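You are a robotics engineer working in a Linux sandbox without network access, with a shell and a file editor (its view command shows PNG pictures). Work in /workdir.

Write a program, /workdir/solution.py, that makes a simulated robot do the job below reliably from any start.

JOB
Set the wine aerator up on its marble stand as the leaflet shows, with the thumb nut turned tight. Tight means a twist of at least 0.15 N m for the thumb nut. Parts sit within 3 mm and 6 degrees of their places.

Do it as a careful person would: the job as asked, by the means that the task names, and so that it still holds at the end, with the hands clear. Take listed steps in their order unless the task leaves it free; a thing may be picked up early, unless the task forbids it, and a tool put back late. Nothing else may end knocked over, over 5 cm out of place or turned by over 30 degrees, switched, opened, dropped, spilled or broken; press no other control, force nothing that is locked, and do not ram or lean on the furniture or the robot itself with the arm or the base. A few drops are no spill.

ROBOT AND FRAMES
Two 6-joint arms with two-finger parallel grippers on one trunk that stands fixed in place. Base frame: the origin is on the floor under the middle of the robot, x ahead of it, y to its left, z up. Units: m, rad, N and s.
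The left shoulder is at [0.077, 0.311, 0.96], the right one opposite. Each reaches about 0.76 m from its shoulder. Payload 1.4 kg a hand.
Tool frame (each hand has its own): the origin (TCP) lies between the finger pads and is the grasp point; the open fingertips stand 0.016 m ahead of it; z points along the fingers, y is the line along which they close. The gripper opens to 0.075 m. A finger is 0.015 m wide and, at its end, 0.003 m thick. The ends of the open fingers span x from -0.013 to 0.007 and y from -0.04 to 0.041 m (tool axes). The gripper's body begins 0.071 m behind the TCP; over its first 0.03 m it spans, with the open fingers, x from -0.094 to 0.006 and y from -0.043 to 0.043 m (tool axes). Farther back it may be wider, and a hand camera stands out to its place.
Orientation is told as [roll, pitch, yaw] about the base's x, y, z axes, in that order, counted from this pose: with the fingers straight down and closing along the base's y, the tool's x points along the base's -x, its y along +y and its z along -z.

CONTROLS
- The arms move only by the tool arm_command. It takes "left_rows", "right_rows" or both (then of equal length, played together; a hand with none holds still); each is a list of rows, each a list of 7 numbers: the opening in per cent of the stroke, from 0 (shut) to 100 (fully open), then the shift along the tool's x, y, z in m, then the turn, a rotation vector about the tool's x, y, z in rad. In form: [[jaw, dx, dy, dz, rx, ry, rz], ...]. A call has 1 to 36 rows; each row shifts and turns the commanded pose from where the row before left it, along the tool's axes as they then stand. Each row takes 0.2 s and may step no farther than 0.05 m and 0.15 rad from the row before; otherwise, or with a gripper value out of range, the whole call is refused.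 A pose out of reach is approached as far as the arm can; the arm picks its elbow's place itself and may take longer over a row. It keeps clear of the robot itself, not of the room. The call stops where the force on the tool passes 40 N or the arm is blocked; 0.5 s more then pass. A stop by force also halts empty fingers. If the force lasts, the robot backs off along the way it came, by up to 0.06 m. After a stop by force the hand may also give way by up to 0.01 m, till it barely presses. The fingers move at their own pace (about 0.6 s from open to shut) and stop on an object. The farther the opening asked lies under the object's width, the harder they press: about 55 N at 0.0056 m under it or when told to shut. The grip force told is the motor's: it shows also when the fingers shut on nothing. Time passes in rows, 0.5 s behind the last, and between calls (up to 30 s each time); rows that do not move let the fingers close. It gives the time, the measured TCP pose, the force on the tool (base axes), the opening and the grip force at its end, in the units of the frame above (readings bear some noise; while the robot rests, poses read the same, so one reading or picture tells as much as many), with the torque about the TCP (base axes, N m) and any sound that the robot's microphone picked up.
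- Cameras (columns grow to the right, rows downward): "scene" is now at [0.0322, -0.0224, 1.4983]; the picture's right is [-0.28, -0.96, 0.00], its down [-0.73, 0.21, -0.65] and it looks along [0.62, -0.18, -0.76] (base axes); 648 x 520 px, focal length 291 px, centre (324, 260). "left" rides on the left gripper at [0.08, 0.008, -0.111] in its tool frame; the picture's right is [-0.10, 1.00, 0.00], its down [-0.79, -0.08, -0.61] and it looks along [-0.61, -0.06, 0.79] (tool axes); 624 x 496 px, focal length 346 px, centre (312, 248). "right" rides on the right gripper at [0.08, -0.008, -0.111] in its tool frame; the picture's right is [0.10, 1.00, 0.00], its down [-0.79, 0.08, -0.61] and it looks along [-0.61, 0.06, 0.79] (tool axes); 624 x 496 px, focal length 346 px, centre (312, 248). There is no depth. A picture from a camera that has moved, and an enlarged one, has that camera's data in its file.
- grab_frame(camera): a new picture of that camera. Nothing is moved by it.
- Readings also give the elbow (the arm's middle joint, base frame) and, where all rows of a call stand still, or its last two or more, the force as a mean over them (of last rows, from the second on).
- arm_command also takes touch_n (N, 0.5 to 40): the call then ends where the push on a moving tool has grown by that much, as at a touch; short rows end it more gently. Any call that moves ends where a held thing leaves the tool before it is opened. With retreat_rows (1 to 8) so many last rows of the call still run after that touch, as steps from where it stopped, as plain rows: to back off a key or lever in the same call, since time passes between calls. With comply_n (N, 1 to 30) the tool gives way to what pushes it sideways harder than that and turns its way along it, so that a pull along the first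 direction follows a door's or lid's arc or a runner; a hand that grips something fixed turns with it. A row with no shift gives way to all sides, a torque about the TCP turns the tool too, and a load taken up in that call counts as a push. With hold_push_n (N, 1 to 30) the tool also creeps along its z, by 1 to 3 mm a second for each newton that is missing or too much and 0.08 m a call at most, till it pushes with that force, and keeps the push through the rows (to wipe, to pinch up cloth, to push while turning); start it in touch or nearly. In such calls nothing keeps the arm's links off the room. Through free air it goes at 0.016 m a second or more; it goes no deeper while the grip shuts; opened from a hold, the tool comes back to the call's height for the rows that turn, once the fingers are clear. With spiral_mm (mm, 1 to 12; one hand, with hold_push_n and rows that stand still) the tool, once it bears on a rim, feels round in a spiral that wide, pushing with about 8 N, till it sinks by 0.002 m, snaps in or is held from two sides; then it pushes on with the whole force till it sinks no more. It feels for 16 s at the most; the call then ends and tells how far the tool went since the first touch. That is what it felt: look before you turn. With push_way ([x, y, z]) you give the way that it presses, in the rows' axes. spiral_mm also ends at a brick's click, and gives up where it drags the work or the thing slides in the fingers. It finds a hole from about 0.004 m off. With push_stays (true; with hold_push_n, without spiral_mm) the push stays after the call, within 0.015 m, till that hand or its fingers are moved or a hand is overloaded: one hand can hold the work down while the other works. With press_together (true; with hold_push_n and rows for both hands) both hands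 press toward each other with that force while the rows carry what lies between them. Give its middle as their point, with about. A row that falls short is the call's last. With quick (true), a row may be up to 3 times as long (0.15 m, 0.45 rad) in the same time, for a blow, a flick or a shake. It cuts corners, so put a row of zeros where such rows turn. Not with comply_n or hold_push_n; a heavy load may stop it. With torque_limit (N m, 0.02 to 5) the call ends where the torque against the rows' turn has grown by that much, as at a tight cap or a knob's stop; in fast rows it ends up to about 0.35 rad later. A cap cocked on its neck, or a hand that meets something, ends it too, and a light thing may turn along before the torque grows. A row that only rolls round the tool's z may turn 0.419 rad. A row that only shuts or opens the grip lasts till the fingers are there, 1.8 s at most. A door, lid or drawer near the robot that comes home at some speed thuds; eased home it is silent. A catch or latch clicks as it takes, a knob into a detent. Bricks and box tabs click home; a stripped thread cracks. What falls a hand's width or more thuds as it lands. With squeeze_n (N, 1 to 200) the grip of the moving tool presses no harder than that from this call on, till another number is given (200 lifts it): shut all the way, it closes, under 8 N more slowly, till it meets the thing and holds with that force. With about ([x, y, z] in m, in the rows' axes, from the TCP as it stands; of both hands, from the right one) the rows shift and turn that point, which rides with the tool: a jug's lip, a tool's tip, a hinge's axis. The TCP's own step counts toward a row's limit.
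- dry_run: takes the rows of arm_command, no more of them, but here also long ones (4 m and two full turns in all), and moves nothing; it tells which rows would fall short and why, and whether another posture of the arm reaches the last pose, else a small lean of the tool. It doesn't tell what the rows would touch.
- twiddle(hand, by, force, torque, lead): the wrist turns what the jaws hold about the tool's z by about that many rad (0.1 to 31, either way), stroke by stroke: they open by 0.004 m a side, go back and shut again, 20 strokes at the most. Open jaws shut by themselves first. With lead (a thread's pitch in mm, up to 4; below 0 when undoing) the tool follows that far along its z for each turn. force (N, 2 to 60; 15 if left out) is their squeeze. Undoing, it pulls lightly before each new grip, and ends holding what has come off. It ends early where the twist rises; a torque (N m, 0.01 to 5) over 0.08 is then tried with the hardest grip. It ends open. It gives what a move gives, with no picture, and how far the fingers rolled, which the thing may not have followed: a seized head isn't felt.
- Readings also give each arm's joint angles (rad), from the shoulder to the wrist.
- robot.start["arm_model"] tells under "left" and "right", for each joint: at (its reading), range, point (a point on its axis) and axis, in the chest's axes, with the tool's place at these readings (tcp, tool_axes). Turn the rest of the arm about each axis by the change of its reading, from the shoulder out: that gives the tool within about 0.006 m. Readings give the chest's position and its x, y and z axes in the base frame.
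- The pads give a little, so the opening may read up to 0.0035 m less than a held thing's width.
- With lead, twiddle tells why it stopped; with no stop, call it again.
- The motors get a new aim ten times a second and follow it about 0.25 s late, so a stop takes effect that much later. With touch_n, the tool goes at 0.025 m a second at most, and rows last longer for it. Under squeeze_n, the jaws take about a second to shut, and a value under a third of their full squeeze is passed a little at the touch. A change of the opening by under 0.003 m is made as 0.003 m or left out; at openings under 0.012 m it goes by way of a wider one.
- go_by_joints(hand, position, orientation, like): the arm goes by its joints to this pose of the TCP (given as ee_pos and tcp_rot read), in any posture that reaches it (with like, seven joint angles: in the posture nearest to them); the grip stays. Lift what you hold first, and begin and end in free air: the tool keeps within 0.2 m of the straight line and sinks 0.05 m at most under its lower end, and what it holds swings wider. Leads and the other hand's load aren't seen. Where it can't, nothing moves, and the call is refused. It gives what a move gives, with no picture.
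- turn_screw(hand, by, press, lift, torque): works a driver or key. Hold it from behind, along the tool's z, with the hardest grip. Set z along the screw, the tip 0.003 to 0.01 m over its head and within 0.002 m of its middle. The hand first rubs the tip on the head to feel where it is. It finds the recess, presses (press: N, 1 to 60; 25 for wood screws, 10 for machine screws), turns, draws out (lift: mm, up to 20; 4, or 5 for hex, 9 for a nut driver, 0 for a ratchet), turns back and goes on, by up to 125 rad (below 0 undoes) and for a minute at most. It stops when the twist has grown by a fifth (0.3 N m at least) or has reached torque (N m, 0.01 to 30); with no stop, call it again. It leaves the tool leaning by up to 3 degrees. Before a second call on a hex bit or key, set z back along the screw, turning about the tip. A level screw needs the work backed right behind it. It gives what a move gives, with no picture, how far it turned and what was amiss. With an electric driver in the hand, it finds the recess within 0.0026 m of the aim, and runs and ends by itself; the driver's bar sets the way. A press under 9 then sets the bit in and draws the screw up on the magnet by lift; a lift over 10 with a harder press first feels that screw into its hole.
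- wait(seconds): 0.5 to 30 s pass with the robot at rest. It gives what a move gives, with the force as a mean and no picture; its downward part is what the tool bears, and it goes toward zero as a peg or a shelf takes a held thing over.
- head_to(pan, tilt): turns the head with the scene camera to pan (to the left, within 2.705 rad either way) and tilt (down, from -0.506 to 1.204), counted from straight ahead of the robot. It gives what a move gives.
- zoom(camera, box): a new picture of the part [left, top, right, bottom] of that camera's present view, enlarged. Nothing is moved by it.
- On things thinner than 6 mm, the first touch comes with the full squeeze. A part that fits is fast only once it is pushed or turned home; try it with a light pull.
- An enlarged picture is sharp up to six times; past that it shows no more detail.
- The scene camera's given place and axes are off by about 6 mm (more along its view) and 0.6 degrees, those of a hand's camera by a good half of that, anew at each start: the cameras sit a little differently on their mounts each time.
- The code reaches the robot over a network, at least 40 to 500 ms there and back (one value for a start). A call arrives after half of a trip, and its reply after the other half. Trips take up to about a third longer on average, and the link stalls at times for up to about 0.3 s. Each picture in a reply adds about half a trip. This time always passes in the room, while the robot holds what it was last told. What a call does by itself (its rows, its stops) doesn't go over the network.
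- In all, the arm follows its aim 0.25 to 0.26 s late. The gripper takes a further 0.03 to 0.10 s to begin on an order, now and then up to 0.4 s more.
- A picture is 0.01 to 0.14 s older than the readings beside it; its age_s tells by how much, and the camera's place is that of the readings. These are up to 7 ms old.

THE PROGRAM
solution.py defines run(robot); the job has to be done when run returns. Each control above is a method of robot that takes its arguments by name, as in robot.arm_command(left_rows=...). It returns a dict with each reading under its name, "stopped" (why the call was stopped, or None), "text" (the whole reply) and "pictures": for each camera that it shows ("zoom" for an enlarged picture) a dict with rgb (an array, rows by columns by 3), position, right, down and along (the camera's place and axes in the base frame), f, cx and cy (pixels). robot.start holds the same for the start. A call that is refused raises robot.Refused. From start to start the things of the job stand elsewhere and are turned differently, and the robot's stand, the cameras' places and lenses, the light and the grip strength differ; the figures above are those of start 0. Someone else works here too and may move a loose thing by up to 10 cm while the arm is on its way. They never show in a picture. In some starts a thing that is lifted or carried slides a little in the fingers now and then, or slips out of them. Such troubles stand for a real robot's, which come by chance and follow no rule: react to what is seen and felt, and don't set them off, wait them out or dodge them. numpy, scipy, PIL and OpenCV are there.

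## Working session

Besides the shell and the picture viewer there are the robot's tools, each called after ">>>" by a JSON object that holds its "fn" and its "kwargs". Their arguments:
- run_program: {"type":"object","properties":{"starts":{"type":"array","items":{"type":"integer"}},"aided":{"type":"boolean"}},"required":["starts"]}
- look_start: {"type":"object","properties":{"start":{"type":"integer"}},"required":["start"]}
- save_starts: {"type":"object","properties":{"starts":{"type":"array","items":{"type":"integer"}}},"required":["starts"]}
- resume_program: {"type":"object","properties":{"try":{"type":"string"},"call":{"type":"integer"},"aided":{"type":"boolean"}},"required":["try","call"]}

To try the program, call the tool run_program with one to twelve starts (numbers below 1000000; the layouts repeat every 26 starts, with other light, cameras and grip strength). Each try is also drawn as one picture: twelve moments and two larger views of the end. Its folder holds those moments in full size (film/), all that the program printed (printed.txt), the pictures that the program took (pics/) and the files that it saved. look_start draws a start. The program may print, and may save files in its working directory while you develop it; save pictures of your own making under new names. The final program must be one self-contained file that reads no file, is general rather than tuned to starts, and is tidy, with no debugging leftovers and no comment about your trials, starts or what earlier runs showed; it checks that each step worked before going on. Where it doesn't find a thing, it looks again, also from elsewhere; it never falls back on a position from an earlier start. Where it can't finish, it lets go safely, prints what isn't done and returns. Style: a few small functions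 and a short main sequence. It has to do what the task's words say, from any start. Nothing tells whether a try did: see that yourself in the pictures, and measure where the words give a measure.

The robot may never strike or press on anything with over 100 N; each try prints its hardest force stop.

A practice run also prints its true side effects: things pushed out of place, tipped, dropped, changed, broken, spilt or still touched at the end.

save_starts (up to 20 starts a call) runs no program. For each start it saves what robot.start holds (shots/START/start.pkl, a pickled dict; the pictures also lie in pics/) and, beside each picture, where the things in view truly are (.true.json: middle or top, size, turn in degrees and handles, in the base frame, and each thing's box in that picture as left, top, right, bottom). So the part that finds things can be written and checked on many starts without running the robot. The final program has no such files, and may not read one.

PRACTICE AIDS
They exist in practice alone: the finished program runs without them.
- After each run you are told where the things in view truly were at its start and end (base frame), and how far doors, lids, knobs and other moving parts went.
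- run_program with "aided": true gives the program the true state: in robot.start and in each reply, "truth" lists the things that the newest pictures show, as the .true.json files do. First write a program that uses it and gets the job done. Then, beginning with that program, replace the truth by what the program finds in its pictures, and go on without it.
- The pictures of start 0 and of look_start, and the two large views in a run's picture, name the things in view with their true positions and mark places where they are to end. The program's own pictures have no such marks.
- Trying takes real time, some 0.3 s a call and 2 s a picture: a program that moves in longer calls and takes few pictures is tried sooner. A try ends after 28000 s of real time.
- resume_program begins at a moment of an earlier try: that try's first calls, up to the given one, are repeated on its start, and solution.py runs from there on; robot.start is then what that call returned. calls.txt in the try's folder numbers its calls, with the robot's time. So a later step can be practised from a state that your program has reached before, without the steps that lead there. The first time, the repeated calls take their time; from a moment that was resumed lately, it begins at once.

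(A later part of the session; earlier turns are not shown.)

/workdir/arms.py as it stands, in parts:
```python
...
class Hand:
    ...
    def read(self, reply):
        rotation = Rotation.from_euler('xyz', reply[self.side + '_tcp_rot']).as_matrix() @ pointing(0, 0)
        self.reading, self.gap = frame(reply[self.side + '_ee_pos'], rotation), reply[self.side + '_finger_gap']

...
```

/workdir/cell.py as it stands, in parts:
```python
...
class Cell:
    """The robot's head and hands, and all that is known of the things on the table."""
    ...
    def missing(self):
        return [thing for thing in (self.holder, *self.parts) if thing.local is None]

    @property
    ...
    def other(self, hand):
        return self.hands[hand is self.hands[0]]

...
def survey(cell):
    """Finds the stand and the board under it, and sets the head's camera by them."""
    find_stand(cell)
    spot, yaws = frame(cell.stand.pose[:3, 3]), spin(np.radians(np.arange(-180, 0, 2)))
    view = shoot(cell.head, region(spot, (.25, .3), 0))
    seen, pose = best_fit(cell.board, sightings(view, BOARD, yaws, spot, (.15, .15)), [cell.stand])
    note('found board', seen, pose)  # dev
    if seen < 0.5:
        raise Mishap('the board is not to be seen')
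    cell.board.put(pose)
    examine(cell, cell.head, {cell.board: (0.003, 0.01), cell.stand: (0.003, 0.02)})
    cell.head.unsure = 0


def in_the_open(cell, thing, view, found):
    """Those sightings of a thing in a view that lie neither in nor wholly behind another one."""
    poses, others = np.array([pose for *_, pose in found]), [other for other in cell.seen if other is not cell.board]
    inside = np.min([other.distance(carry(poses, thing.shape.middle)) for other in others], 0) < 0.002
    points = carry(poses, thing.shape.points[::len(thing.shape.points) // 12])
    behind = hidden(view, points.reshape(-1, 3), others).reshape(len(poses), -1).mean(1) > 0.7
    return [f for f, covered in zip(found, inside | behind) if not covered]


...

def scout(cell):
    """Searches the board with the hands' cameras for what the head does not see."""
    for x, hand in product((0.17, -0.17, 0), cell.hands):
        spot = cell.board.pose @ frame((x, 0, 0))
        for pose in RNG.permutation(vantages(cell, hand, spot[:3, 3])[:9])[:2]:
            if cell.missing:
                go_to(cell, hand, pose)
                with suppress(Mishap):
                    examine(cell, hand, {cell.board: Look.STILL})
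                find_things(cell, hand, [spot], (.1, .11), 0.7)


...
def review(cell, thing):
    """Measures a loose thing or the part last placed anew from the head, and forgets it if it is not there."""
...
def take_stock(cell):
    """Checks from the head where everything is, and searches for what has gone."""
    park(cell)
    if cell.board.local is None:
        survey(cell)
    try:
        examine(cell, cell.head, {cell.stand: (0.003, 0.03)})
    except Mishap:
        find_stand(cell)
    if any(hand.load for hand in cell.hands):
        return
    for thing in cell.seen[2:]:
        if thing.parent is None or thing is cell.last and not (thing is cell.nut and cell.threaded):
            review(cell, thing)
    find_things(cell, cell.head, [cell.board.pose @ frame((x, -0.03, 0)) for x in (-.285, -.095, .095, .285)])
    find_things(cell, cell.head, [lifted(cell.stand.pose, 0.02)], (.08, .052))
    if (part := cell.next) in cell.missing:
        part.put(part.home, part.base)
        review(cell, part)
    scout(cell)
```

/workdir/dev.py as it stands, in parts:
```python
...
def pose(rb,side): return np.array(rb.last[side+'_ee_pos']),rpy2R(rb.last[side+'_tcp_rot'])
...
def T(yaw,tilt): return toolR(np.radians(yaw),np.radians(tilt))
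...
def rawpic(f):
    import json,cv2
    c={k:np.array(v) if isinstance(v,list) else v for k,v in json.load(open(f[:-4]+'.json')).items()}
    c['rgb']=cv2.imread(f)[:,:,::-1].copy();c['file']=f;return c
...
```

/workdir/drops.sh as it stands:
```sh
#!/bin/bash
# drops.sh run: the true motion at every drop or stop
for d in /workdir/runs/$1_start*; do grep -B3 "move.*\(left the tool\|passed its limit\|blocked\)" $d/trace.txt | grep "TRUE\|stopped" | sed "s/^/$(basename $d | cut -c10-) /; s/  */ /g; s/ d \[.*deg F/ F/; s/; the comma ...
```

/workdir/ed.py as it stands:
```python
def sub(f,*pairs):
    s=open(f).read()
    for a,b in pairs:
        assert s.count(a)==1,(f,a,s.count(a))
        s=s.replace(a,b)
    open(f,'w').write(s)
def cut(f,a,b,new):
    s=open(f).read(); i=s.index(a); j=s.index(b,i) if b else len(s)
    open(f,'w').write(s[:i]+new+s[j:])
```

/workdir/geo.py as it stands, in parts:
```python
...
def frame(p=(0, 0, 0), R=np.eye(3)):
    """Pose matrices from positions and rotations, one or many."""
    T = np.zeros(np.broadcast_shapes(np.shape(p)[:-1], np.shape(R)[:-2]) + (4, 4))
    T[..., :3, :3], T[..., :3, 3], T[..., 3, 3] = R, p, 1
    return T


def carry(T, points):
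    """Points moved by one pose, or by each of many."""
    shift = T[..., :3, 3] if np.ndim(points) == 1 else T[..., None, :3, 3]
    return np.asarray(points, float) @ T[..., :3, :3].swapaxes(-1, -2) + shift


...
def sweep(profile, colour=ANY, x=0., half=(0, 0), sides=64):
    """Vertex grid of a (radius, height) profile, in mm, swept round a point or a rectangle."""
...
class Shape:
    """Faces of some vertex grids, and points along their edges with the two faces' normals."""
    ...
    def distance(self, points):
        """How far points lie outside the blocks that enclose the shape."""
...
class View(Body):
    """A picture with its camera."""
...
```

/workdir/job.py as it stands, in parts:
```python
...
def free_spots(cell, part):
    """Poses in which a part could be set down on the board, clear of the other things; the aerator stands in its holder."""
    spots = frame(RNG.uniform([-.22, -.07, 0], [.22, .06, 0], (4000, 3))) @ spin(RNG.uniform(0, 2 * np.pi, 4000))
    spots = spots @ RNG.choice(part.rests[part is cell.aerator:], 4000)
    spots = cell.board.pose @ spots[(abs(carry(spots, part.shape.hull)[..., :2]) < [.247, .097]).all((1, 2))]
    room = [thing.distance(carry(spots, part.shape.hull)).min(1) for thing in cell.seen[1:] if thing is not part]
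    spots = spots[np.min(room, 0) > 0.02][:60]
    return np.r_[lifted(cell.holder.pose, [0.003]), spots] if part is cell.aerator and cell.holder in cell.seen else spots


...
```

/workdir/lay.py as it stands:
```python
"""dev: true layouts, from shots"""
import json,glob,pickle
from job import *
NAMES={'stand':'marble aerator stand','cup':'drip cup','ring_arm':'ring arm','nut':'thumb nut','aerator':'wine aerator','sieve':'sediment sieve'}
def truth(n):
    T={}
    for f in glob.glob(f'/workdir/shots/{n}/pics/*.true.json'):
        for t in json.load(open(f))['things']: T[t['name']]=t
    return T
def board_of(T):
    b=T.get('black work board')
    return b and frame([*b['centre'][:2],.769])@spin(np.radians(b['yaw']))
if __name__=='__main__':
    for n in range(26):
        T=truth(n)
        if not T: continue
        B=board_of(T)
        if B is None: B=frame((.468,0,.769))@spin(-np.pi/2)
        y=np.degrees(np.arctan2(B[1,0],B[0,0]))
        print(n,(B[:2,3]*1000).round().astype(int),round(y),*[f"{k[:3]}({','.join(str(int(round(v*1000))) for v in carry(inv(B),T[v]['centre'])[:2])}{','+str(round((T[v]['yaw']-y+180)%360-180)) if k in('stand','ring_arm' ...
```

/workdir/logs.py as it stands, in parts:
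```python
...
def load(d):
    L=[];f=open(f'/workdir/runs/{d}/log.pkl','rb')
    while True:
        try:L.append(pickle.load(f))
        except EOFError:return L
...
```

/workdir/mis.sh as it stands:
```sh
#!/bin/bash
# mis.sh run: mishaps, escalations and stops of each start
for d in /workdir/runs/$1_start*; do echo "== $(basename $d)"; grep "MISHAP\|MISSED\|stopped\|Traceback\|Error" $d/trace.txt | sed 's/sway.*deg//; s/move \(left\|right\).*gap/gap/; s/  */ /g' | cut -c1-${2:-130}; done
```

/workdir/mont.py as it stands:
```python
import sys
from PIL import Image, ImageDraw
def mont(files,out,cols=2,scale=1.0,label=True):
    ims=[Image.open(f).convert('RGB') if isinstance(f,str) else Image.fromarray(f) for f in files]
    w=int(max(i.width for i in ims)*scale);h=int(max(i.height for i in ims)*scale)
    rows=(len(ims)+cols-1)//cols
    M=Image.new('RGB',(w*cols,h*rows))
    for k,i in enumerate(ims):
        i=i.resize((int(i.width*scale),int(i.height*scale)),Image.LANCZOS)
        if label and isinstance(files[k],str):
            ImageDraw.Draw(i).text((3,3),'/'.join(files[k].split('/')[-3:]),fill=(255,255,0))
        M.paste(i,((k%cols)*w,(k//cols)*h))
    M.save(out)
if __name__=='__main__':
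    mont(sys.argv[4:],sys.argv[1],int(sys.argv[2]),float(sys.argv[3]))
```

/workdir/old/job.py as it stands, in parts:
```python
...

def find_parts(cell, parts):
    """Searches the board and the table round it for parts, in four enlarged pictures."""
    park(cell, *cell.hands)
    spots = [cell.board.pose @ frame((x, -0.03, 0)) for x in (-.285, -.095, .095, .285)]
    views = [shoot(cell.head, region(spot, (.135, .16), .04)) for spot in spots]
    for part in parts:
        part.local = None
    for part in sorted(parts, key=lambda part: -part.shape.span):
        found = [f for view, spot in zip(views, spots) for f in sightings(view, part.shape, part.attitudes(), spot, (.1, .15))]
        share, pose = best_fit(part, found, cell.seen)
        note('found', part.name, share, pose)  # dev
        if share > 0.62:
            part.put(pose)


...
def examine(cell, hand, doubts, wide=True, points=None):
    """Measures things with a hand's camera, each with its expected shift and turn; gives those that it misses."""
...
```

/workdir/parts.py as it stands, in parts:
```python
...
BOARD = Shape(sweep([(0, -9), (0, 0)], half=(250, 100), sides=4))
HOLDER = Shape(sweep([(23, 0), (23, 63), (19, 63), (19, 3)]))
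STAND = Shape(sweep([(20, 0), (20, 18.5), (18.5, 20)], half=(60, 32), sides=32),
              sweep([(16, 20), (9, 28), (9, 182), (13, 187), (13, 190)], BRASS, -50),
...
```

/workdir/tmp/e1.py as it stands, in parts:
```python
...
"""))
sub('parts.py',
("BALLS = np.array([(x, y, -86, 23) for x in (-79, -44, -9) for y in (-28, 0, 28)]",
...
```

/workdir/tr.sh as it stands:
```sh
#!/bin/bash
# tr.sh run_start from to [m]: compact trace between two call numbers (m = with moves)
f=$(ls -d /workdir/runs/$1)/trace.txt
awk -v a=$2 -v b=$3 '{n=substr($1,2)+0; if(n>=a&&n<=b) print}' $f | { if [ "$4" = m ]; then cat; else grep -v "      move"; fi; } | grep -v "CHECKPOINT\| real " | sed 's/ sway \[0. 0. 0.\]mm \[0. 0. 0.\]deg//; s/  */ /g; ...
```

>>> {"fn": "run_program", "kwargs": {"starts": [19,14,7,45], "aided": true}}

```text
start 19: the program ran to its end; ended at 709 s after 451 calls; force stops 0; side effects: none; picture: runs/035_start19/film.png
truly, at the start (base frame, m): marble aerator stand middle [0.433, 0.144, 0.88], turned -45.0 degrees; drip cup middle [0.274, 0.168, 0.778], turned -45.0 degrees; ring arm middle [0.318, 0.29, 0.779], turned 145.0 degrees; wine aerator middle [0.53, 0.054, 0.819], turned -91.0 degrees; sediment sieve middle [0.358, 0.075, 0.781], turned 113.0 degrees; thumb nut middle [0.258, 0.091, 0.773], turned 125.0 degrees; record brush middle [0.346, 0.488, 0.771], turned -53.0 degrees; aerator leaflet middle [0.557, 0.26, 0.893], turned -45.0 degrees; coaster middle [0.247, 0.587, 0.763], turned -35.0 degrees; whisky bottle middle [0.509, 0.601, 0.911], turned -57.0 degrees; black work board middle [0.402, 0.119, 0.796], turned -45.0 degrees; screw cap middle [0.663, 0.343, 0.975], turned 135.0 degrees; whisky bottle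 middle [0.421, 0.682, 0.943], turned -35.0 degrees; screw cap middle [0.657, 0.337, 1.127], turned 135.0 degrees; booklet middle [0.663, 0.491, 0.855], turned 45.0 degrees; booklet middle [0.658, 0.505, 0.855], turned 45.0 degrees
truly, at the end (base frame, m): marble aerator stand middle [0.435, 0.144, 0.88], turned -46.0 degrees; drip cup middle [0.453, 0.126, 0.798], turned -74.0 degrees; ring arm middle [0.431, 0.147, 0.969], turned -46.0 degrees; wine aerator middle [0.451, 0.126, 0.957], turned -132.0 degrees; sediment sieve middle [0.45, 0.126, 1.005], turned 48.0 degrees; thumb nut middle [0.4, 0.179, 0.988], turned -151.0 degrees; record brush middle [0.346, 0.488, 0.771], turned -53.0 degrees; coaster middle [0.247, 0.587, 0.763], turned -35.0 degrees; black work board middle [0.402, 0.119, 0.796], turned -45.0 degrees; aerator leaflet middle [0.557, 0.26, 0.893], turned -45.0 degrees; bottle stopper middle [0.421, 0.682, 1.073], turned -35.0 degrees; whisky bottle middle [0.509, 0.601, 0.911], turned -57.0 degrees; whisky bottle middle [0.421, 0.682, 0.943], turned -35.0 degrees; coaster middle [0.163, 0.672, 0.763], turned -45.0 degrees; screw cap middle [0.663, 0.343, 0.975], turned 135.0 degrees; screw cap middle [0.657, 0.337, 1.127], turned 135.0 degrees
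truly, parts that move: middle table drawer slides from 0 (shut) to 330 (open) mm: 0 at the start, 0 to 0 on the way, 0 at the end
A step failed: the ring arm is not where it was
A step failed: stopped in row 5 (left hand): the held thing left the tool; the commanded pose is now the measured one

start 14: the program ran to its end; ended at 775 s after 556 calls; force stops 0; side effects: none; picture: runs/035_start14/film.png
truly, at the start (base frame, m): marble aerator stand middle [0.575, 0.002, 0.88], turned -45.0 degrees; drip cup middle [0.446, -0.013, 0.778], turned -66.0 degrees; ring arm middle [0.458, 0.133, 0.779], turned -45.0 degrees; wine aerator middle [0.607, -0.15, 0.822], turned -45.0 degrees; sediment sieve middle [0.506, -0.135, 0.779], turned 127.0 degrees; thumb nut middle [0.415, 0.048, 0.778], turned 134.0 degrees; coaster middle [0.304, 0.53, 0.763], turned -45.0 degrees; coaster middle [0.389, 0.446, 0.763], turned -35.0 degrees; power and volume knob middle [0.501, 0.623, 0.892], turned to -0.0 degrees (shut 0.0, open 240.0); bottle stopper middle [0.562, 0.541, 1.073], turned -35.0 degrees; whisky bottle middle [0.562, 0.541, 0.943], turned -35.0 degrees; record brush middle [0.488, 0.347, 0.771], turned -53.0 degrees; black work board middle [0.543, -0.022, 0.796], turned -45.0 degrees; bottle stopper middle [0.65, 0.46, 1.009], turned -57.0 degrees; pickup head middle [0.557, 0.713, 0.915], turned to -4.1 degrees (shut -9.0, open 2.0); turntable platter middle [0.431, 0.818, 0.891], turned to -0.0 degrees (shut 0.0, open 360.0)
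truly, at the end (base frame, m): marble aerator stand middle [0.577, 0.001, 0.88], turned -45.0 degrees; drip cup middle [0.594, -0.016, 0.798], turned -74.0 degrees; ring arm middle [0.573, 0.005, 0.969], turned -45.0 degrees; wine aerator middle [0.595, -0.017, 0.957], turned -28.0 degrees; sediment sieve middle [0.594, -0.017, 1.005], turned 177.0 degrees; thumb nut middle [0.541, 0.036, 0.988], turned 121.0 degrees; coaster middle [0.389, 0.446, 0.763], turned -35.0 degrees; coaster middle [0.304, 0.53, 0.763], turned -45.0 degrees; record brush middle [0.488, 0.347, 0.771], turned -53.0 degrees; bottle stopper middle [0.562, 0.541, 1.073], turned -35.0 degrees; whisky bottle middle [0.562, 0.541, 0.943], turned -35.0 degrees
truly, parts that move: power and volume knob turns from 0 (shut) to 240 (open) degrees: -0 at the start, -0 to -0 on the way, -0 at the end; pickup head turns from -9 (shut) to 2 (open) degrees: -4.1 at the start, -4.1 to -4.1 on the way, -4.1 at the end; turntable platter turns from 0 (shut) to 360 (open) degrees: -0 at the start, -0 to -0 on the way, -0 at the end; middle table drawer slides from 0 (shut) to 330 (open) mm: 0 at the start, 0 to 0 on the way, 0 at the end; speed knob turns from 0 (shut) to 60 (open) degrees: 60 at the start, 60 to 60 on the way, 60 at the end; left table drawer slides from 0 (shut) to 330 (open) mm: 0 at the start, 0 to 0 on the way, 0 at the end
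A step failed: stopped in row 4 (right hand): the held thing left the tool; the commanded pose is now the measured one

start 7: the program ran to its end; ended at 696 s after 490 calls; force stops 0; side effects: none; picture: runs/035_start7/film.png
truly, at the start (base frame, m): marble aerator stand middle [0.557, 0.018, 0.88], turned -86.0 degrees; drip cup middle [0.427, 0.004, 0.778], turned -147.0 degrees; ring arm middle [0.568, 0.22, 0.779], turned -90.0 degrees; wine aerator middle [0.422, -0.107, 0.819], turned -115.0 degrees; sediment sieve middle [0.492, -0.207, 0.779], turned 128.0 degrees; thumb nut middle [0.468, 0.255, 0.778], turned -90.0 degrees; black work board middle [0.518, 0.05, 0.796], turned -90.0 degrees
truly, at the end (base frame, m): marble aerator stand middle [0.559, 0.018, 0.88], turned -86.0 degrees; drip cup middle [0.561, -0.007, 0.798], turned -101.0 degrees; ring arm middle [0.559, 0.023, 0.969], turned -86.0 degrees; wine aerator middle [0.561, -0.006, 0.957], turned -114.0 degrees; sediment sieve middle [0.561, -0.006, 1.005], turned -159.0 degrees; thumb nut middle [0.556, 0.068, 0.988], turned -130.0 degrees
truly, parts that move: middle table drawer slides from 0 (shut) to 330 (open) mm: 0 at the start, 0 to 0 on the way, 0 at the end; right table drawer slides from 0 (shut) to 330 (open) mm: 0 at the start, 0 to 0 on the way, 0 at the end
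A step failed: the ring arm is not where it was

start 45: the program ran to its end; ended at 591 s after 387 calls; force stops 0; side effects: none; picture: runs/035_start45/film.png
truly, at the start (base frame, m): marble aerator stand middle [0.433, 0.144, 0.88], turned -45.0 degrees; drip cup middle [0.274, 0.168, 0.778], turned -45.0 degrees; ring arm middle [0.318, 0.29, 0.779], turned 145.0 degrees; wine aerator middle [0.53, 0.054, 0.819], turned -91.0 degrees; sediment sieve middle [0.358, 0.075, 0.781], turned 113.0 degrees; thumb nut middle [0.258, 0.091, 0.773], turned 125.0 degrees; black work board middle [0.402, 0.119, 0.796], turned -45.0 degrees; aerator leaflet middle [0.557, 0.26, 0.893], turned -45.0 degrees; record brush middle [0.346, 0.488, 0.771], turned -53.0 degrees; screw cap middle [0.663, 0.343, 0.975], turned 135.0 degrees; screw cap middle [0.657, 0.337, 1.127], turned 135.0 degrees; coaster middle [0.247, 0.587, 0.763], turned -35.0 degrees; whisky bottle middle [0.509, 0.601, 0.911], turned -57.0 degrees; foil capsule middle [0.733, 0.305, 1.051], turned 135.0 degrees; bottle stopper middle [0.421, 0.682, 1.073], turned -35.0 degrees
truly, at the end (base frame, m): marble aerator stand middle [0.435, 0.143, 0.88], turned -45.0 degrees; drip cup middle [0.454, 0.125, 0.798], turned -76.0 degrees; ring arm middle [0.431, 0.146, 0.969], turned -46.0 degrees; wine aerator middle [0.453, 0.125, 0.957], turned -136.0 degrees; sediment sieve middle [0.452, 0.125, 1.005], turned 52.0 degrees; thumb nut middle [0.4, 0.178, 0.988], turned -155.0 degrees; record brush middle [0.346, 0.488, 0.771], turned -53.0 degrees; coaster middle [0.247, 0.587, 0.763], turned -35.0 degrees; black work board middle [0.402, 0.118, 0.796], turned -45.0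 degrees; aerator leaflet middle [0.557, 0.26, 0.893], turned -45.0 degrees; whisky bottle middle [0.509, 0.601, 0.911], turned -57.0 degrees; coaster middle [0.163, 0.672, 0.763], turned -45.0 degrees; screw cap middle [0.663, 0.343, 0.975], turned 135.0 degrees; screw cap middle [0.657, 0.337, 1.127], turned 135.0 degrees
truly, parts that move: middle table drawer slides from 0 (shut) to 330 (open) mm: 0 at the start, 0 to 0 on the way, 0 at the end
```

```bash
cd /workdir && ./mis.sh 035; ./drops.sh 035; for s in 19 45 14 7; do echo == $s; grep "plan\|study" runs/035_start$s/trace.txt | cut -c1-120; done
```

```text
== 035_start14
[66 102s] gap 0.027 stopped in row 4 (right hand): the held thing left the tool; the commanded pose is now the measured one
[66 102s] MISHAP stopped in row 4 (right hand): the held thing left the tool; the commanded pose is now the measured one
[74 111s] fit scene x6.0 holder0.33 MISSED
[75 111s] fit scene x6.0 holder0.30 MISSED
[122 170s] fit right x3.0 cup0.19 MISSED
[456 643s] gap 0.0267 stopped in row 3 (left hand): the torque grew by the amount asked; the commanded pose is now the measured on
[464 653s] gap 0.0265 stopped in row 7 (left hand): the torque grew by the amount asked; the commanded pose is now the measured on
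[472 663s] gap 0.0265 stopped in row 8 (left hand): the torque grew by the amount asked; the commanded pose is now the measured on
== 035_start19
[75 120s] fit left x1.6 arm0.37 MISSED
[76 120s] fit left x1.0 arm0.29 MISSED
[77 120s] MISHAP the ring arm is not where it was
[86 133s] fit scene x6.0 arm0.04 MISSED
[87 133s] fit scene x6.0 arm0.13 MISSED
[106 160s] gap 0 stopped in row 5 (left hand): the held thing left the tool; the commanded pose is now the measured one
[106 160s] MISHAP stopped in row 5 (left hand): the held thing left the tool; the commanded pose is now the measured one
[360 584s] gap 0.0268 stopped in row 16 (left hand): the torque grew by the amount asked; the commanded pose is now the measured o
[368 598s] gap 0.0264 stopped in row 8 (left hand): the torque grew by the amount asked; the commanded pose is now the measured on
[376 609s] gap 0.0264 stopped in row 9 (left hand): the torque grew by the amount asked; the commanded pose is now the measured on
== 035_start45
[302 484s] gap 0.0269 stopped in row 18 (left hand): the torque grew by the amount asked; the commanded pose is now the measured o
[310 497s] gap 0.0265 stopped in row 11 (left hand): the torque grew by the amount asked; the commanded pose is now the measured o
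[318 505s] gap 0.0269 stopped in row 3 (left hand): the torque grew by the amount asked; the commanded pose is now the measured on
== 035_start7
[50 77s] fit left x1.3 arm0.24 MISSED
[51 77s] fit left x1.0 arm0.19 MISSED
[52 77s] MISHAP the ring arm is not where it was
[61 88s] fit scene x6.0 arm0.00 MISSED
[62 88s] fit scene x6.0 arm0.04 MISSED
[390 564s] gap 0.027 stopped in row 8 (left hand): the torque grew by the amount asked; the commanded pose is now the measured one
[398 575s] gap 0.0265 stopped in row 9 (left hand): the torque grew by the amount asked; the commanded pose is now the measured on
[406 587s] gap 0.0265 stopped in row 11 (left hand): the torque grew by the amount asked; the commanded pose is now the measured o
14 [66 102s] TRUE drip cup [0.445, -0.016, 0.805] -> [0.483, -0.038, 0.778] yaw -70 tilt 0
14 [66 102s] move right 7 F [ 0.3 -0.3 2.6] T [ 0. -0.02 0.06] gap 0.027 stopped in row 4 (right hand): the held thing left the tool
19 [106 160s] TRUE ring arm [0.297, 0.271, 0.824] -> [0.315, 0.241, 0.779] yaw 56 tilt 0
19 [106 160s] move left 20 F [ 0.6 -1.7 0.4] T [0.04 0.01 0.05] gap 0 stopped in row 5 (left hand): the held thing left the tool
== 19
[13 6s] plan drip cup right 1.074 (4,3) False
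[44 66s] plan ring arm left 1.909 (3,1) True
[73 110s] plan ring arm left 0.993 (0,3) False
[77 120s] study ring arm 0.2397 p[292.6 202.4 761.6] yaw79.9 tilt16.0
[94 133s] plan ring arm left 1.21 (0,3) False
[122 168s] plan ring arm left 1.972 (0,5) False
[159 217s] plan thumb nut left 2.122 (23,16) False
[162 229s] study thumb nut 0.7556 p[270.  104.9 776.4] yaw174.0 tilt82.6
[163 229s] plan thumb nut left 2.635 (0,16) False
[166 234s] study thumb nut 0.7744 p[270.1 105.  776.3] yaw-156.4 tilt82.2
[167 234s] plan thumb nut left 2.434 (23,17) False
[170 240s] study thumb nut 0.7697 p[269.8 104.6 775.9] yaw-154.0 tilt82.4
[384 615s] plan aerator left 0.7022 (5,4) False
[421 666s] plan sieve left 0.6311 (5,2) False
== 45
[13 7s] plan drip cup right 1.074 (8,3) False
[52 73s] plan ring arm left 1.533 (3,1) True
[80 112s] plan ring arm left 0.743 (0,3) False
[113 151s] plan thumb nut left 2.016 (23,17) False
[116 162s] study thumb nut 0.8047 p[270.1  99.8 776.2] yaw-156.6 tilt82.4
[326 510s] plan aerator left 0.7305 (5,4) False
[358 554s] plan sieve left 0.6156 (5,2) False
== 14
[52 84s] plan drip cup right 1.442 (7,3) False
[118 166s] plan drip cup right 1.897 (5,4) False
[185 244s] plan ring arm right 0.5152 (1,9) False
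[223 282s] plan thumb nut left 0.7434 (1,9) False
[480 670s] plan aerator right 0.8958 (4,5) False
[518 722s] plan sieve left 1.133 (2,6) False
[521 730s] study sieve 0.6761 p[ 521.8 -131.8  769.2] yaw-110.1 tilt24.4
== 7
[13 5s] plan drip cup left 1.16 (3,3) False
[48 69s] plan ring arm left 0.6291 (1,9) False
[52 77s] study ring arm 0.2609 p[556.9 259.8 755. ] yaw-97.5 tilt28.2
[69 88s] plan ring arm left 1.589 (0,1) True
[96 126s] plan ring arm left 0.7958 (1,9) False
[133 172s] plan thumb nut left 0.8358 (6,9) False
[414 594s] plan aerator right 0.5643 (8,5) False
[449 640s] plan sieve right 0.8111 (3,5) False
[452 645s] study sieve 0.7412 p[ 484.9 -202.7  768. ] yaw-55.9 tilt23.1
[453 645s] plan sieve right 0.7835 (1,5) False
[456 650s] study sieve 0.7378 p[ 484.5 -201.8  768.4] yaw-55.9 tilt23.0
```

View /workdir/runs/035_start19/film.png

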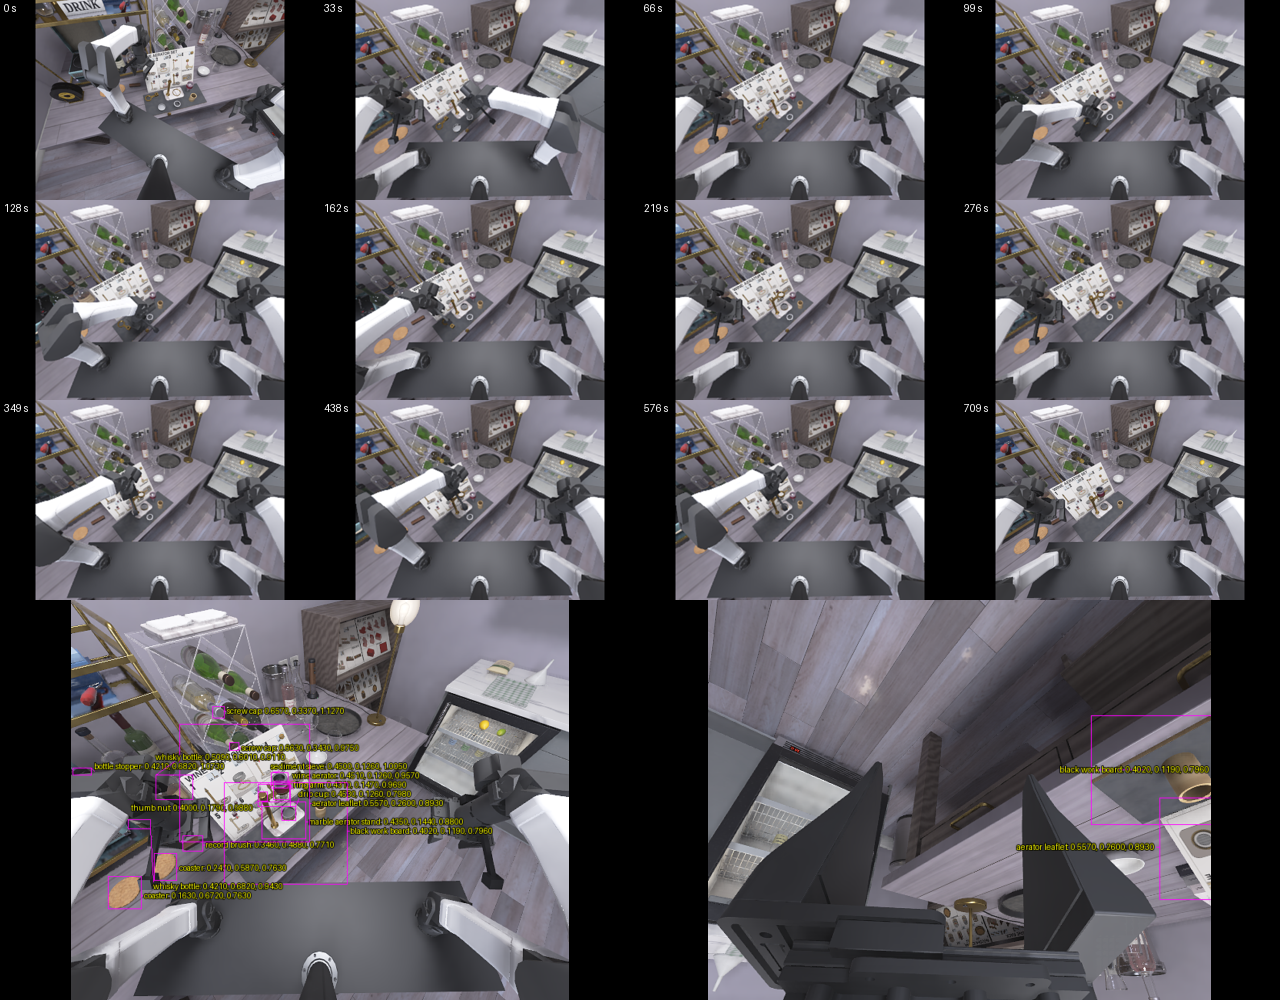

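```bash
cd /workdir && ./tr.sh 035_start14 0 125 | grep -v " way \| left \[" | cut -c1-130 | head -90
```

```text
[5] found stand 0.9034 p[592. 4.1 770.] yaw-45.0 tilt0.0
[6] fit scene x6.0 stand0.91 sway [7.7 2.6 -1.]mm [-0.5 0.4 0.3]deg 
[7] found board 0.8589 p[557.3 -21.3 770.] yaw-45.1 tilt0.0
[8] fit scene x3.4 board0.85 stand0.88 sway [3.1 -0.3 -0.3]mm [0. 0.2 0.]deg 
[9] fit scene x6.0 stand0.90 
[13] found ring arm 0.8906 p[440.7 166.8 770.3] yaw-45.4 tilt0.3
[13] found aerator 0.7165 p[623.8 -149.9 770.9] yaw-44.9 tilt0.6
[13] found drip cup 0.8852 p[459.9 -12.1 770.5] yaw-45.1 tilt0.2
[13] found sieve 0.7343 p[523.4 -130.6 770.9] yaw-100.0 tilt27.2
[13] found thumb nut 0.8244 p[428.5 49.3 770.1] yaw-45.2 tilt1.7
[13] found holder 0.476 p[429.1 -8.5 770.] yaw-45.2 tilt0.0
[14] found holder 0.4005 p[650.4 22.6 790.] yaw-45.1 tilt0.0
[16] fit right x1.0 stand0.87 sway [14.1 -16.4 -6.2]mm [-1.4 5.2 0.2]deg 
[16] fit right x1.0 stand0.87 sway [13.1 -11.9 -8.3]mm [-1.2 5.2 0.4]deg 
[18] fit right x1.4 board0.95 sway [2.5 -0.2 1.3]mm [0.1 -0.2 0.2]deg 
[19] found holder 0.1284 p[582. -137. 770.] yaw-45.2 tilt0.0
[21] fit right x1.4 board0.98 sway [-1.1 4.6 -1.7]mm [0.5 0.6 -0.3]deg 
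[22] found holder 0.2302 p[673.6 -171.3 770.] yaw-45.2 tilt0.0
[25] fit left x1.0 stand0.90 sway [11.3 7.6 -3.7]mm [1.5 0.8 -0.8]deg 
[25] fit left x1.0 stand0.90 sway [13.3 5.4 -1.9]mm [1.6 0.5 -0.9]deg 
[27] fit left x1.9 board0.89 sway [1.5 3. -2.9]mm [0.2 -0.3 -0.2]deg 
[28] found holder 0.4667 p[395.4 13.3 770.] yaw-45.2 tilt0.0
[30] fit left x2.0 board0.86 sway [1.7 1.3 1.3]mm [-0.3 -0.1 0.3]deg 
[31] found holder 0.4257 p[488.4 115.2 770.] yaw-45.4 tilt0.0
[34] fit right x1.4 board0.90 sway [-1.3 -2.4 2.2]mm [-0.4 -0.3 -0.1]deg 
[35] found holder 0.3293 p[545.1 72.8 770.] yaw-45.3 tilt0.0
[37] fit right x1.4 board0.85 sway [1.6 0.5 -2.]mm [-0.1 0.1 -0.]deg 
[38] found holder 0.4104 p[483.1 38.3 770.] yaw-45.2 tilt0.0
[41] fit left x1.3 board0.88 sway [-0.4 -0.2 1.5]mm [0.1 0.2 0.]deg 
[42] found holder 0.467 p[584.3 39.7 770.] yaw-45.2 tilt0.0
[44] fit left x1.1 board0.97 sway [-1. -1. -1.]mm [0.1 0. -0.2]deg 
[45] found holder 0.6311 p[561.2 16.5 770.] yaw-45.6 tilt0.0
[48] fit right x1.1 board0.92 sway [-0.6 1.6 -1.8]mm [-0.2 0.2 0.6]deg 
[49] found holder 0.4661 p[423.4 -31. 770.] yaw-44.9 tilt0.0
[51] fit right x1.0 board0.92 sway [-0.7 -1.1 0.3]mm [0.1 0. -0.3]deg 
[52] found holder 0.8062 p[583.7 56.8 770.] yaw-45.3 tilt0.0
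[52] vs truth: stand [15. 1. 1.] cup[-1 0 1] arm[0 1 1] nut[-1 0 1] aerator[2 -1 -2] sieve[-1 -1 2]
[52] plan drip cup right 1.442 (7,3) False
[54] fit right x1.6 cup0.92 sway [2.4 0.5 0.2]mm [-0.2 -0.1 -0.1]deg 
[57] fit right x3.0 cup0.78 sway [-0.4 0.5 0.]mm [-0.1 0.1 0.1]deg 
[60] fit right x3.0 cup0.82 sway [0.8 -0.6 0.3]mm [0.1 -0.1 -0.1]deg 
[63] gripped 0.0555
[64] TRUE drip cup [0.448, -0.014, 0.778] -> [0.445, -0.016, 0.805] yaw -67 tilt 1
[65] fit right x2.5 cup0.85 sway [-0. -1.2 -1.1]mm [-0.1 0.2 -0.1]deg 
[66] TRUE drip cup [0.445, -0.016, 0.805] -> [0.483, -0.038, 0.778] yaw -70 tilt 0
[66] MISHAP stopped in row 4 (right hand): the held thing left the tool; the commanded pose is now the measured one
[73] fit scene x6.0 stand0.89 
[74] fit scene x6.0 holder0.33 MISSED
[75] fit scene x6.0 holder0.30 MISSED
[76] fit scene x6.0 arm0.89 
[77] fit scene x6.0 nut0.89 
[78] fit scene x6.0 aerator0.68 
[79] fit scene x6.0 sieve0.84 
[83] found drip cup 0.8906 p[496.8 -36.6 770.5] yaw-45.4 tilt0.2
[83] found holder 0.4908 p[658.5 12.5 770.] yaw-45.2 tilt0.0
[84] found holder 0.3984 p[650.4 22.6 790.] yaw-45.2 tilt0.0
[86] fit right x1.6 board0.93 sway [-6.5 2.1 -8.3]mm [0.5 1.6 -0.]deg 
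[87] found holder 0.4277 p[608.2 -160.6 770.] yaw-45.3 tilt0.0
[89] fit right x1.4 board0.90 sway [6. 3.1 8.7]mm [0.5 -1.7 0.2]deg 
[90] found holder 0.2074 p[578.7 -153.8 770.] yaw-45.3 tilt0.0
[93] fit left x2.0 board0.86 sway [0.8 0.6 0.]mm [0. -0.3 0.2]deg 
[94] found holder 0.4909 p[456.6 42.6 770.] yaw-45.4 tilt0.0
[96] fit left x1.9 board0.81 sway [-0.1 -0.9 0.5]mm [-0.1 0. -0.2]deg 
[97] found holder 0.4493 p[471.8 47.1 770.] yaw-45.4 tilt0.0
[100] fit right x1.7 board0.85 sway [2. -1.6 -3.1]mm [-0.5 0.2 0.3]deg 
[101] found holder 0.4219 p[427.6 -12.7 770.] yaw-45.1 tilt0.0
[103] fit right x1.4 board0.87 sway [-0.8 -0.8 1.8]mm [-0.1 -0.1 -0.2]deg 
[104] found holder 0.3883 p[447.5 185.3 770.] yaw-45.1 tilt0.0
[107] fit left x1.3 board0.87 sway [0. 1.1 0.3]mm [0.1 0.2 0.2]deg 
[108] found holder 0.4931 p[589.4 30.3 770.] yaw-45.2 tilt0.0
[110] fit left x1.1 board0.97 sway [-0.8 -1.3 -1.2]mm [0.1 0. -0.2]deg 
[111] found holder 0.3762 p[504.4 -108.8 770.] yaw-45.1 tilt0.0
[114] fit right x1.0 board0.94 sway [0.2 0.1 0.9]mm [0.2 -0.1 -0.1]deg 
[115] found holder 0.4702 p[634.9 -14.4 770.] yaw-45.1 tilt0.0
[117] fit right x1.0 board0.93 sway [-0.1 0.7 -0.8]mm [0.1 0.1 0.1]deg 
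[118] found holder 0.5341 p[631.9 -13. 770.] yaw-45.0 tilt0.0
[118] vs truth: stand [15. 1. 1.] cup[-1 0 1] arm[-1 0 1] nut[-1 0 0] aerator[1 -1 -1] sieve[-1 -1 2]
[118] plan drip cup right 1.897 (5,4) False
[119] TRUE drip cup [0.483, -0.038, 0.778] -> [0.479, -0.035, 0.778] yaw -70 tilt 0
[120] TRUE drip cup [0.479, -0.035, 0.778] -> [0.457, -0.021, 0.778] yaw -72 tilt 0
[120] fit right x1.4 cup0.87 sway [1.9 -3.2 1.2]mm [-0.1 0. -0.1]deg 
[122] fit right x3.0 cup0.19 sway [-0.1 -0.4 -0.4]mm [-0. 0. 0.]deg MISSED
[123] fit right x1.9 cup0.84 sway [-0. 0.1 -0.3]mm [0. 0. 0.]deg 
[125] fit right x3.0 cup0.83 sway [0.1 -0.2 -0.1]mm [0. 0. -0.]deg 
```

```bash
cd /workdir && python - <<'E'
import glob,harness,numpy as np
from job import *
seen={}
for d in sorted(glob.glob('runs/0[12]*_start*')+glob.glob('runs/035_start*')):
    cks=sorted(glob.glob(d+'/ck_*.pkl'))
    if not cks: continue
    try:
        n,(c,)=harness.U(open(cks[-1],'rb')).load()
        if c.holder.local is not None: seen.setdefault(int(d.split('start')[1])%26,[]).append(tuple(((inv(c.board.pose)@c.holder.pose)[:2,3]*1000).round().astype(int).tolist()))
    except Exception as e: pass
for k in sorted(seen): print(k,sorted(set(seen[k])))
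from lay import truth
print([(n,truth(n)['black work board']['size']) for n in (0,13,14,15,19,20) if 'black work board' in truth(n)])
E
python mont.py tmp/m.png 4 0.5 $(for s in 13 14 15 16 17 18 19 20; do ls runs/030_start$s/pics/*_zoom.png | sed -n 3p; done)
```

```text
0 [(135, -45)]
1 [(135, -45)]
2 [(135, -45), (136, -47), (136, -45)]
3 [(135, -45)]
4 [(136, -45)]
5 [(135, -45)]
6 [(136, -45)]
7 [(135, -45)]
8 [(136, -45)]
9 [(135, -45)]
10 [(135, -45)]
11 [(136, -45)]
12 [(135, -45)]
14 [(9, 15)]
19 [(135, -45), (136, -45)]
[(13, [0.5, 0.2, 0.072]), (14, [0.5, 0.2, 0.072]), (19, [0.5, 0.2, 0.072]), (20, [0.5, 0.2, 0.072])]
```

View /workdir/tmp/m.png

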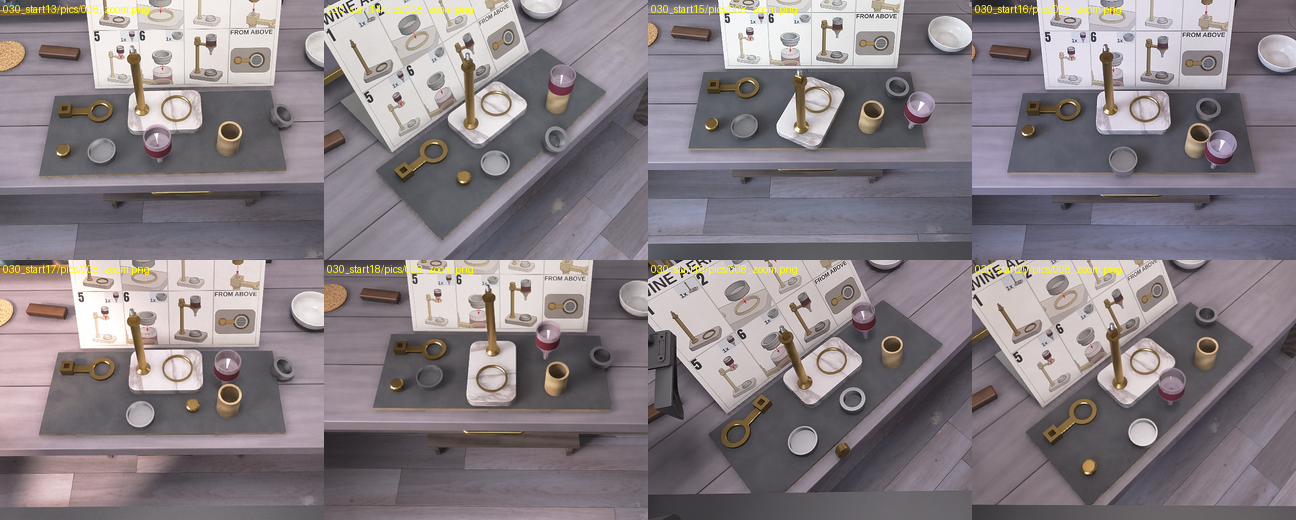

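```bash
cd /workdir && python - <<'E'
from ed import sub
sub('parts.py',('''HOLDER = Shape(sweep([(23, 0), (23, 63), (19, 63), (19, 3)]))
''','''HOLDER, HOLDER_ON_BOARD = Shape(sweep([(23, 0), (23, 63), (19, 63), (19, 3)])), frame((0.135, -0.045, 0))
'''))
sub('cell.py',
('''        return [thing for thing in (self.holder, *self.parts) if thing.local is None]
''','''        return [part for part in self.parts if part.local is None]
'''),
('''    cell.board.put(pose)
    examine(''','''    cell.board.put(pose)
    cell.holder.put(pose @ HOLDER_ON_BOARD, cell.board)
    examine('''),
('''    inside = np.min([other.distance(carry(poses, thing.shape.middle)) for other in others], 0) < 0.002
''','''    solid = [other for other in others if (thing, other) != (cell.aerator, cell.holder)]
    inside = np.min([other.distance(carry(poses, thing.shape.middle)) for other in solid], 0) < 0.002
'''),
('''    for thing in cell.seen[2:]:
        if thing.parent is None or thing is cell.last and not (thing is cell.nut and cell.threaded):
            review(cell, thing)
''','''    for part in cell.seen[3:]:
        if part.parent is None or part is cell.last and not (part is cell.nut and cell.threaded):
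            review(cell, part)
'''))
sub('job.py',(''' if part is cell.aerator and cell.holder in cell.seen else spots''',''' if part is cell.aerator else spots'''))
E
grep -n "def in_the_open" -A24 cell.py; grep -n "def review" -A12 cell.py
```

```text
207:def in_the_open(cell, thing, view, found):
208-    """Those sightings of a thing in a view that lie neither in nor wholly behind another one."""
209-    poses, others = np.array([pose for *_, pose in found]), [other for other in cell.seen if other is not cell.board]
210-    solid = [other for other in others if (thing, other) != (cell.aerator, cell.holder)]
211-    inside = np.min([other.distance(carry(poses, thing.shape.middle)) for other in solid], 0) < 0.002
212-    points = carry(poses, thing.shape.points[::len(thing.shape.points) // 12])
213-    behind = hidden(view, points.reshape(-1, 3), others).reshape(len(poses), -1).mean(1) > 0.7
214-    return [f for f, covered in zip(found, inside | behind) if not covered]
215-
216-
217-def find_things(cell, eye, spots, half=(.1, .15), sure=0.57):
218-    """Searches round some spots, in enlarged pictures, for what is missing, and takes the surest finds first."""
219-    views = [shoot(eye, region(spot, np.add(half, (.035, .01)), .04)) for spot in spots if cell.missing]
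220-    found = {thing: {view: sightings(view, thing.shape, thing.attitudes(), spot, half) for view, spot in zip(views, spots)}
221-             for thing in cell.missing}
222-    while cell.missing:
223-        fits = {thing: best_fit(thing, [f for item in found[thing].items() for f in in_the_open(cell, thing, *item)], cell.seen)
224-                for thing in cell.missing}
225-        surest = max(fits, key=lambda thing: (fits[thing][0] > sure) * fits[thing][0] * thing.shape.span)
226-        note('found', surest.name, *fits[surest])  # dev
227-        if fits[surest][0] <= sure:
228-            return
229-        surest.put(fits[surest][1])
230-
231-
257:def review(cell, thing):
258-    """Measures a loose thing or the part last placed anew from the head, and forgets it if it is not there."""
259-    try:
260-        examine(cell, cell.head, {thing: (0.003, 0.03)})
261-    except Mishap:
262-        thing.parent = thing.local = None
263-        return
264-    if thing in (cell.last, cell.next):
265-        with suppress(Mishap):
266-            check_seat(thing)
267-
268-
269-def take_stock(cell):
```

```bash
cd /workdir && python - <<'E'
import re
s=open('cell.py').read()
a=s.index('def in_the_open'); b=s.index('def scout')
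t=re.sub(r'\bthing\b','part',s[a:b]).replace('wholly behind another one','wholly behind another thing').replace('def find_things','def find_parts').replace('for what is missing','for the missing parts')
s=s[:a]+t+s[b:]
a=s.index('def review'); b=s.index('def take_stock')
s=s[:a]+re.sub(r'\bthing\b','part',s[a:b]).replace('a loose part or the part last placed','a loose part, or the one last placed,')+s[b:]
s=s.replace('find_things','find_parts')
open('cell.py','w').write(s)
E
cat > t6.py <<'E'
"""dev: survey + head finder on the recorded pictures of real runs"""
import sys,glob,job,cell as C,seeing,harness,time,json,pickle
from job import *
from dev import rawpic
from lay import truth,NAMES
class R:
    start=pickle.load(open('/workdir/shots/0/start.pkl','rb'))
    head_to=lambda s,**k:None
    grab_frame=lambda s,**k:{'pictures':{'scene':s.lens}}
def one(d):
    r=R(); Z=sorted(glob.glob(d+'/pics/*_zoom.png')); r.lens=rawpic([f for f in sorted(glob.glob(d+'/pics/*_scene.png')) if f<Z[0]][-1])
    c=Cell(r); T=truth(int(d.split('start')[1])%26)
    seeing.shoot=C.shoot=lambda eye,*a:View(rawpic(Z.pop(0)),eye.pose@eye.mount)
    S={}; C.note=lambda *a:S.update({a[1]:a[2]} if a[0]=='found' else {a[0][6:]:a[1]}); C.park=C.scout=lambda c:None; t=time.time(); out=[]
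    try: take_stock(c)
    except Mishap as m: return f'{d} {m}'
    d0=c.stand.middle-T[NAMES['stand']]['centre']
    for k in list(NAMES)[1:]:
        p,tr=getattr(c,k),T[NAMES[k]]
        out.append(f"{k[:3]} {S.get(p.name,0):.2f} "+('NONE' if p.local is None else f"{np.abs(p.middle-tr['centre']-d0).max()*1000:.0f}mm t{np.degrees(np.arccos(p.pose[2,2])):.0f}/{tr['tilt']}"))
    return f"{d[14:]} s{S['stand']:.2f} b{S['board']:.2f} "+'|'.join(out)+f" {time.time()-t:.0f}s"
if __name__=='__main__':
    from multiprocessing import Pool
    for r in Pool(2).imap(one,sorted(sum([glob.glob(f'/workdir/runs/{a}') for a in sys.argv[1:]],[]))): print(r,flush=True)
E
OPENBLAS_NUM_THREADS=1 python t6.py '030*' '035*' '023*' 2>&1 | tail -20
```

```text
023_start53 s0.89 b0.94 cup 0.95 1mm t0/0|rin 0.91 1mm t1/0|nut 0.72 6mm t31/41|aer 0.89 0mm t0/0|sie 0.80 1mm t28/28 20s
023_start56 s0.90 b0.83 cup 0.75 1mm t0/0|rin 0.89 1mm t0/0|nut 0.69 1mm t1/0|aer 0.81 2mm t0/0|sie 0.85 1mm t1/0 22s
023_start58 s0.75 b0.90 cup 0.90 2mm t0/0|rin 0.92 2mm t1/0|nut 0.81 3mm t2/0|aer 0.90 1mm t0/0|sie 0.91 3mm t0/0 19s
023_start60 s0.84 b0.88 cup 0.71 2mm t11/0|rin 0.90 1mm t0/0|nut 0.61 2mm t21/0|aer 0.90 1mm t0/0|sie 0.85 1mm t0/0 21s
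030_start13 s0.88 b0.96 cup 0.92 2mm t0/0|rin 0.91 2mm t0/0|nut 0.82 3mm t4/0|aer 0.88 1mm t0/0|sie 0.77 3mm t26/26 20s
030_start14 s0.91 b0.86 cup 0.89 1mm t0/0|rin 0.88 1mm t1/0|nut 0.82 1mm t1/0|aer 0.89 2mm t1/0|sie 0.74 1mm t27/27 20s
030_start15 s0.85 b0.86 cup 0.95 3mm t0/0|rin 0.92 3mm t0/0|nut 0.87 3mm t1/0|aer 0.91 1mm t0/0|sie 0.90 2mm t0/0 17s
030_start16 s0.91 b0.97 cup 0.95 1mm t0/0|rin 0.94 1mm t0/0|nut 0.86 1mm t1/0|aer 0.88 1mm t0/0|sie 0.87 1mm t0/0 17s
030_start17 s0.87 b0.95 cup 0.92 1mm t0/0|rin 0.93 1mm t1/0|nut 0.76 1mm t2/0|aer 0.89 1mm t0/0|sie 0.74 3mm t20/20 18s
030_start18 s0.89 b0.90 cup 0.89 1mm t0/0|rin 0.91 0mm t0/0|nut 0.85 0mm t1/0|aer 0.89 0mm t0/0|sie 0.80 1mm t0/0 18s
030_start19 s0.88 b0.87 cup 0.89 2mm t1/0|rin 0.93 2mm t0/0|nut 0.78 11mm t85/82|aer 0.90 1mm t0/0|sie 0.91 0mm t0/0 17s
030_start20 s0.90 b0.88 cup 0.72 1mm t12/0|rin 0.89 1mm t1/0|nut 0.66 2mm t24/0|aer 0.89 1mm t1/0|sie 0.81 2mm t0/0 18s
035_start14 s0.90 b0.86 cup 0.88 1mm t0/0|rin 0.89 1mm t0/0|nut 0.82 1mm t2/0|aer 0.88 2mm t1/0|sie 0.74 2mm t27/27 17s
035_start19 s0.88 b0.89 cup 0.89 2mm t1/0|rin 0.92 2mm t1/0|nut 0.77 11mm t85/82|aer 0.90 1mm t0/0|sie 0.91 0mm t0/0 17s
035_start45 s0.91 b0.87 cup 0.95 1mm t0/0|rin 0.88 1mm t1/0|nut 0.77 11mm t84/82|aer 0.85 0mm t0/0|sie 0.90 1mm t0/0 17s
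035_start7 s0.84 b0.93 cup 0.94 2mm t0/0|rin 0.92 3mm t0/0|nut 0.87 4mm t1/0|aer 0.91 2mm t0/0|sie 0.76 2mm t25/25 17s
```

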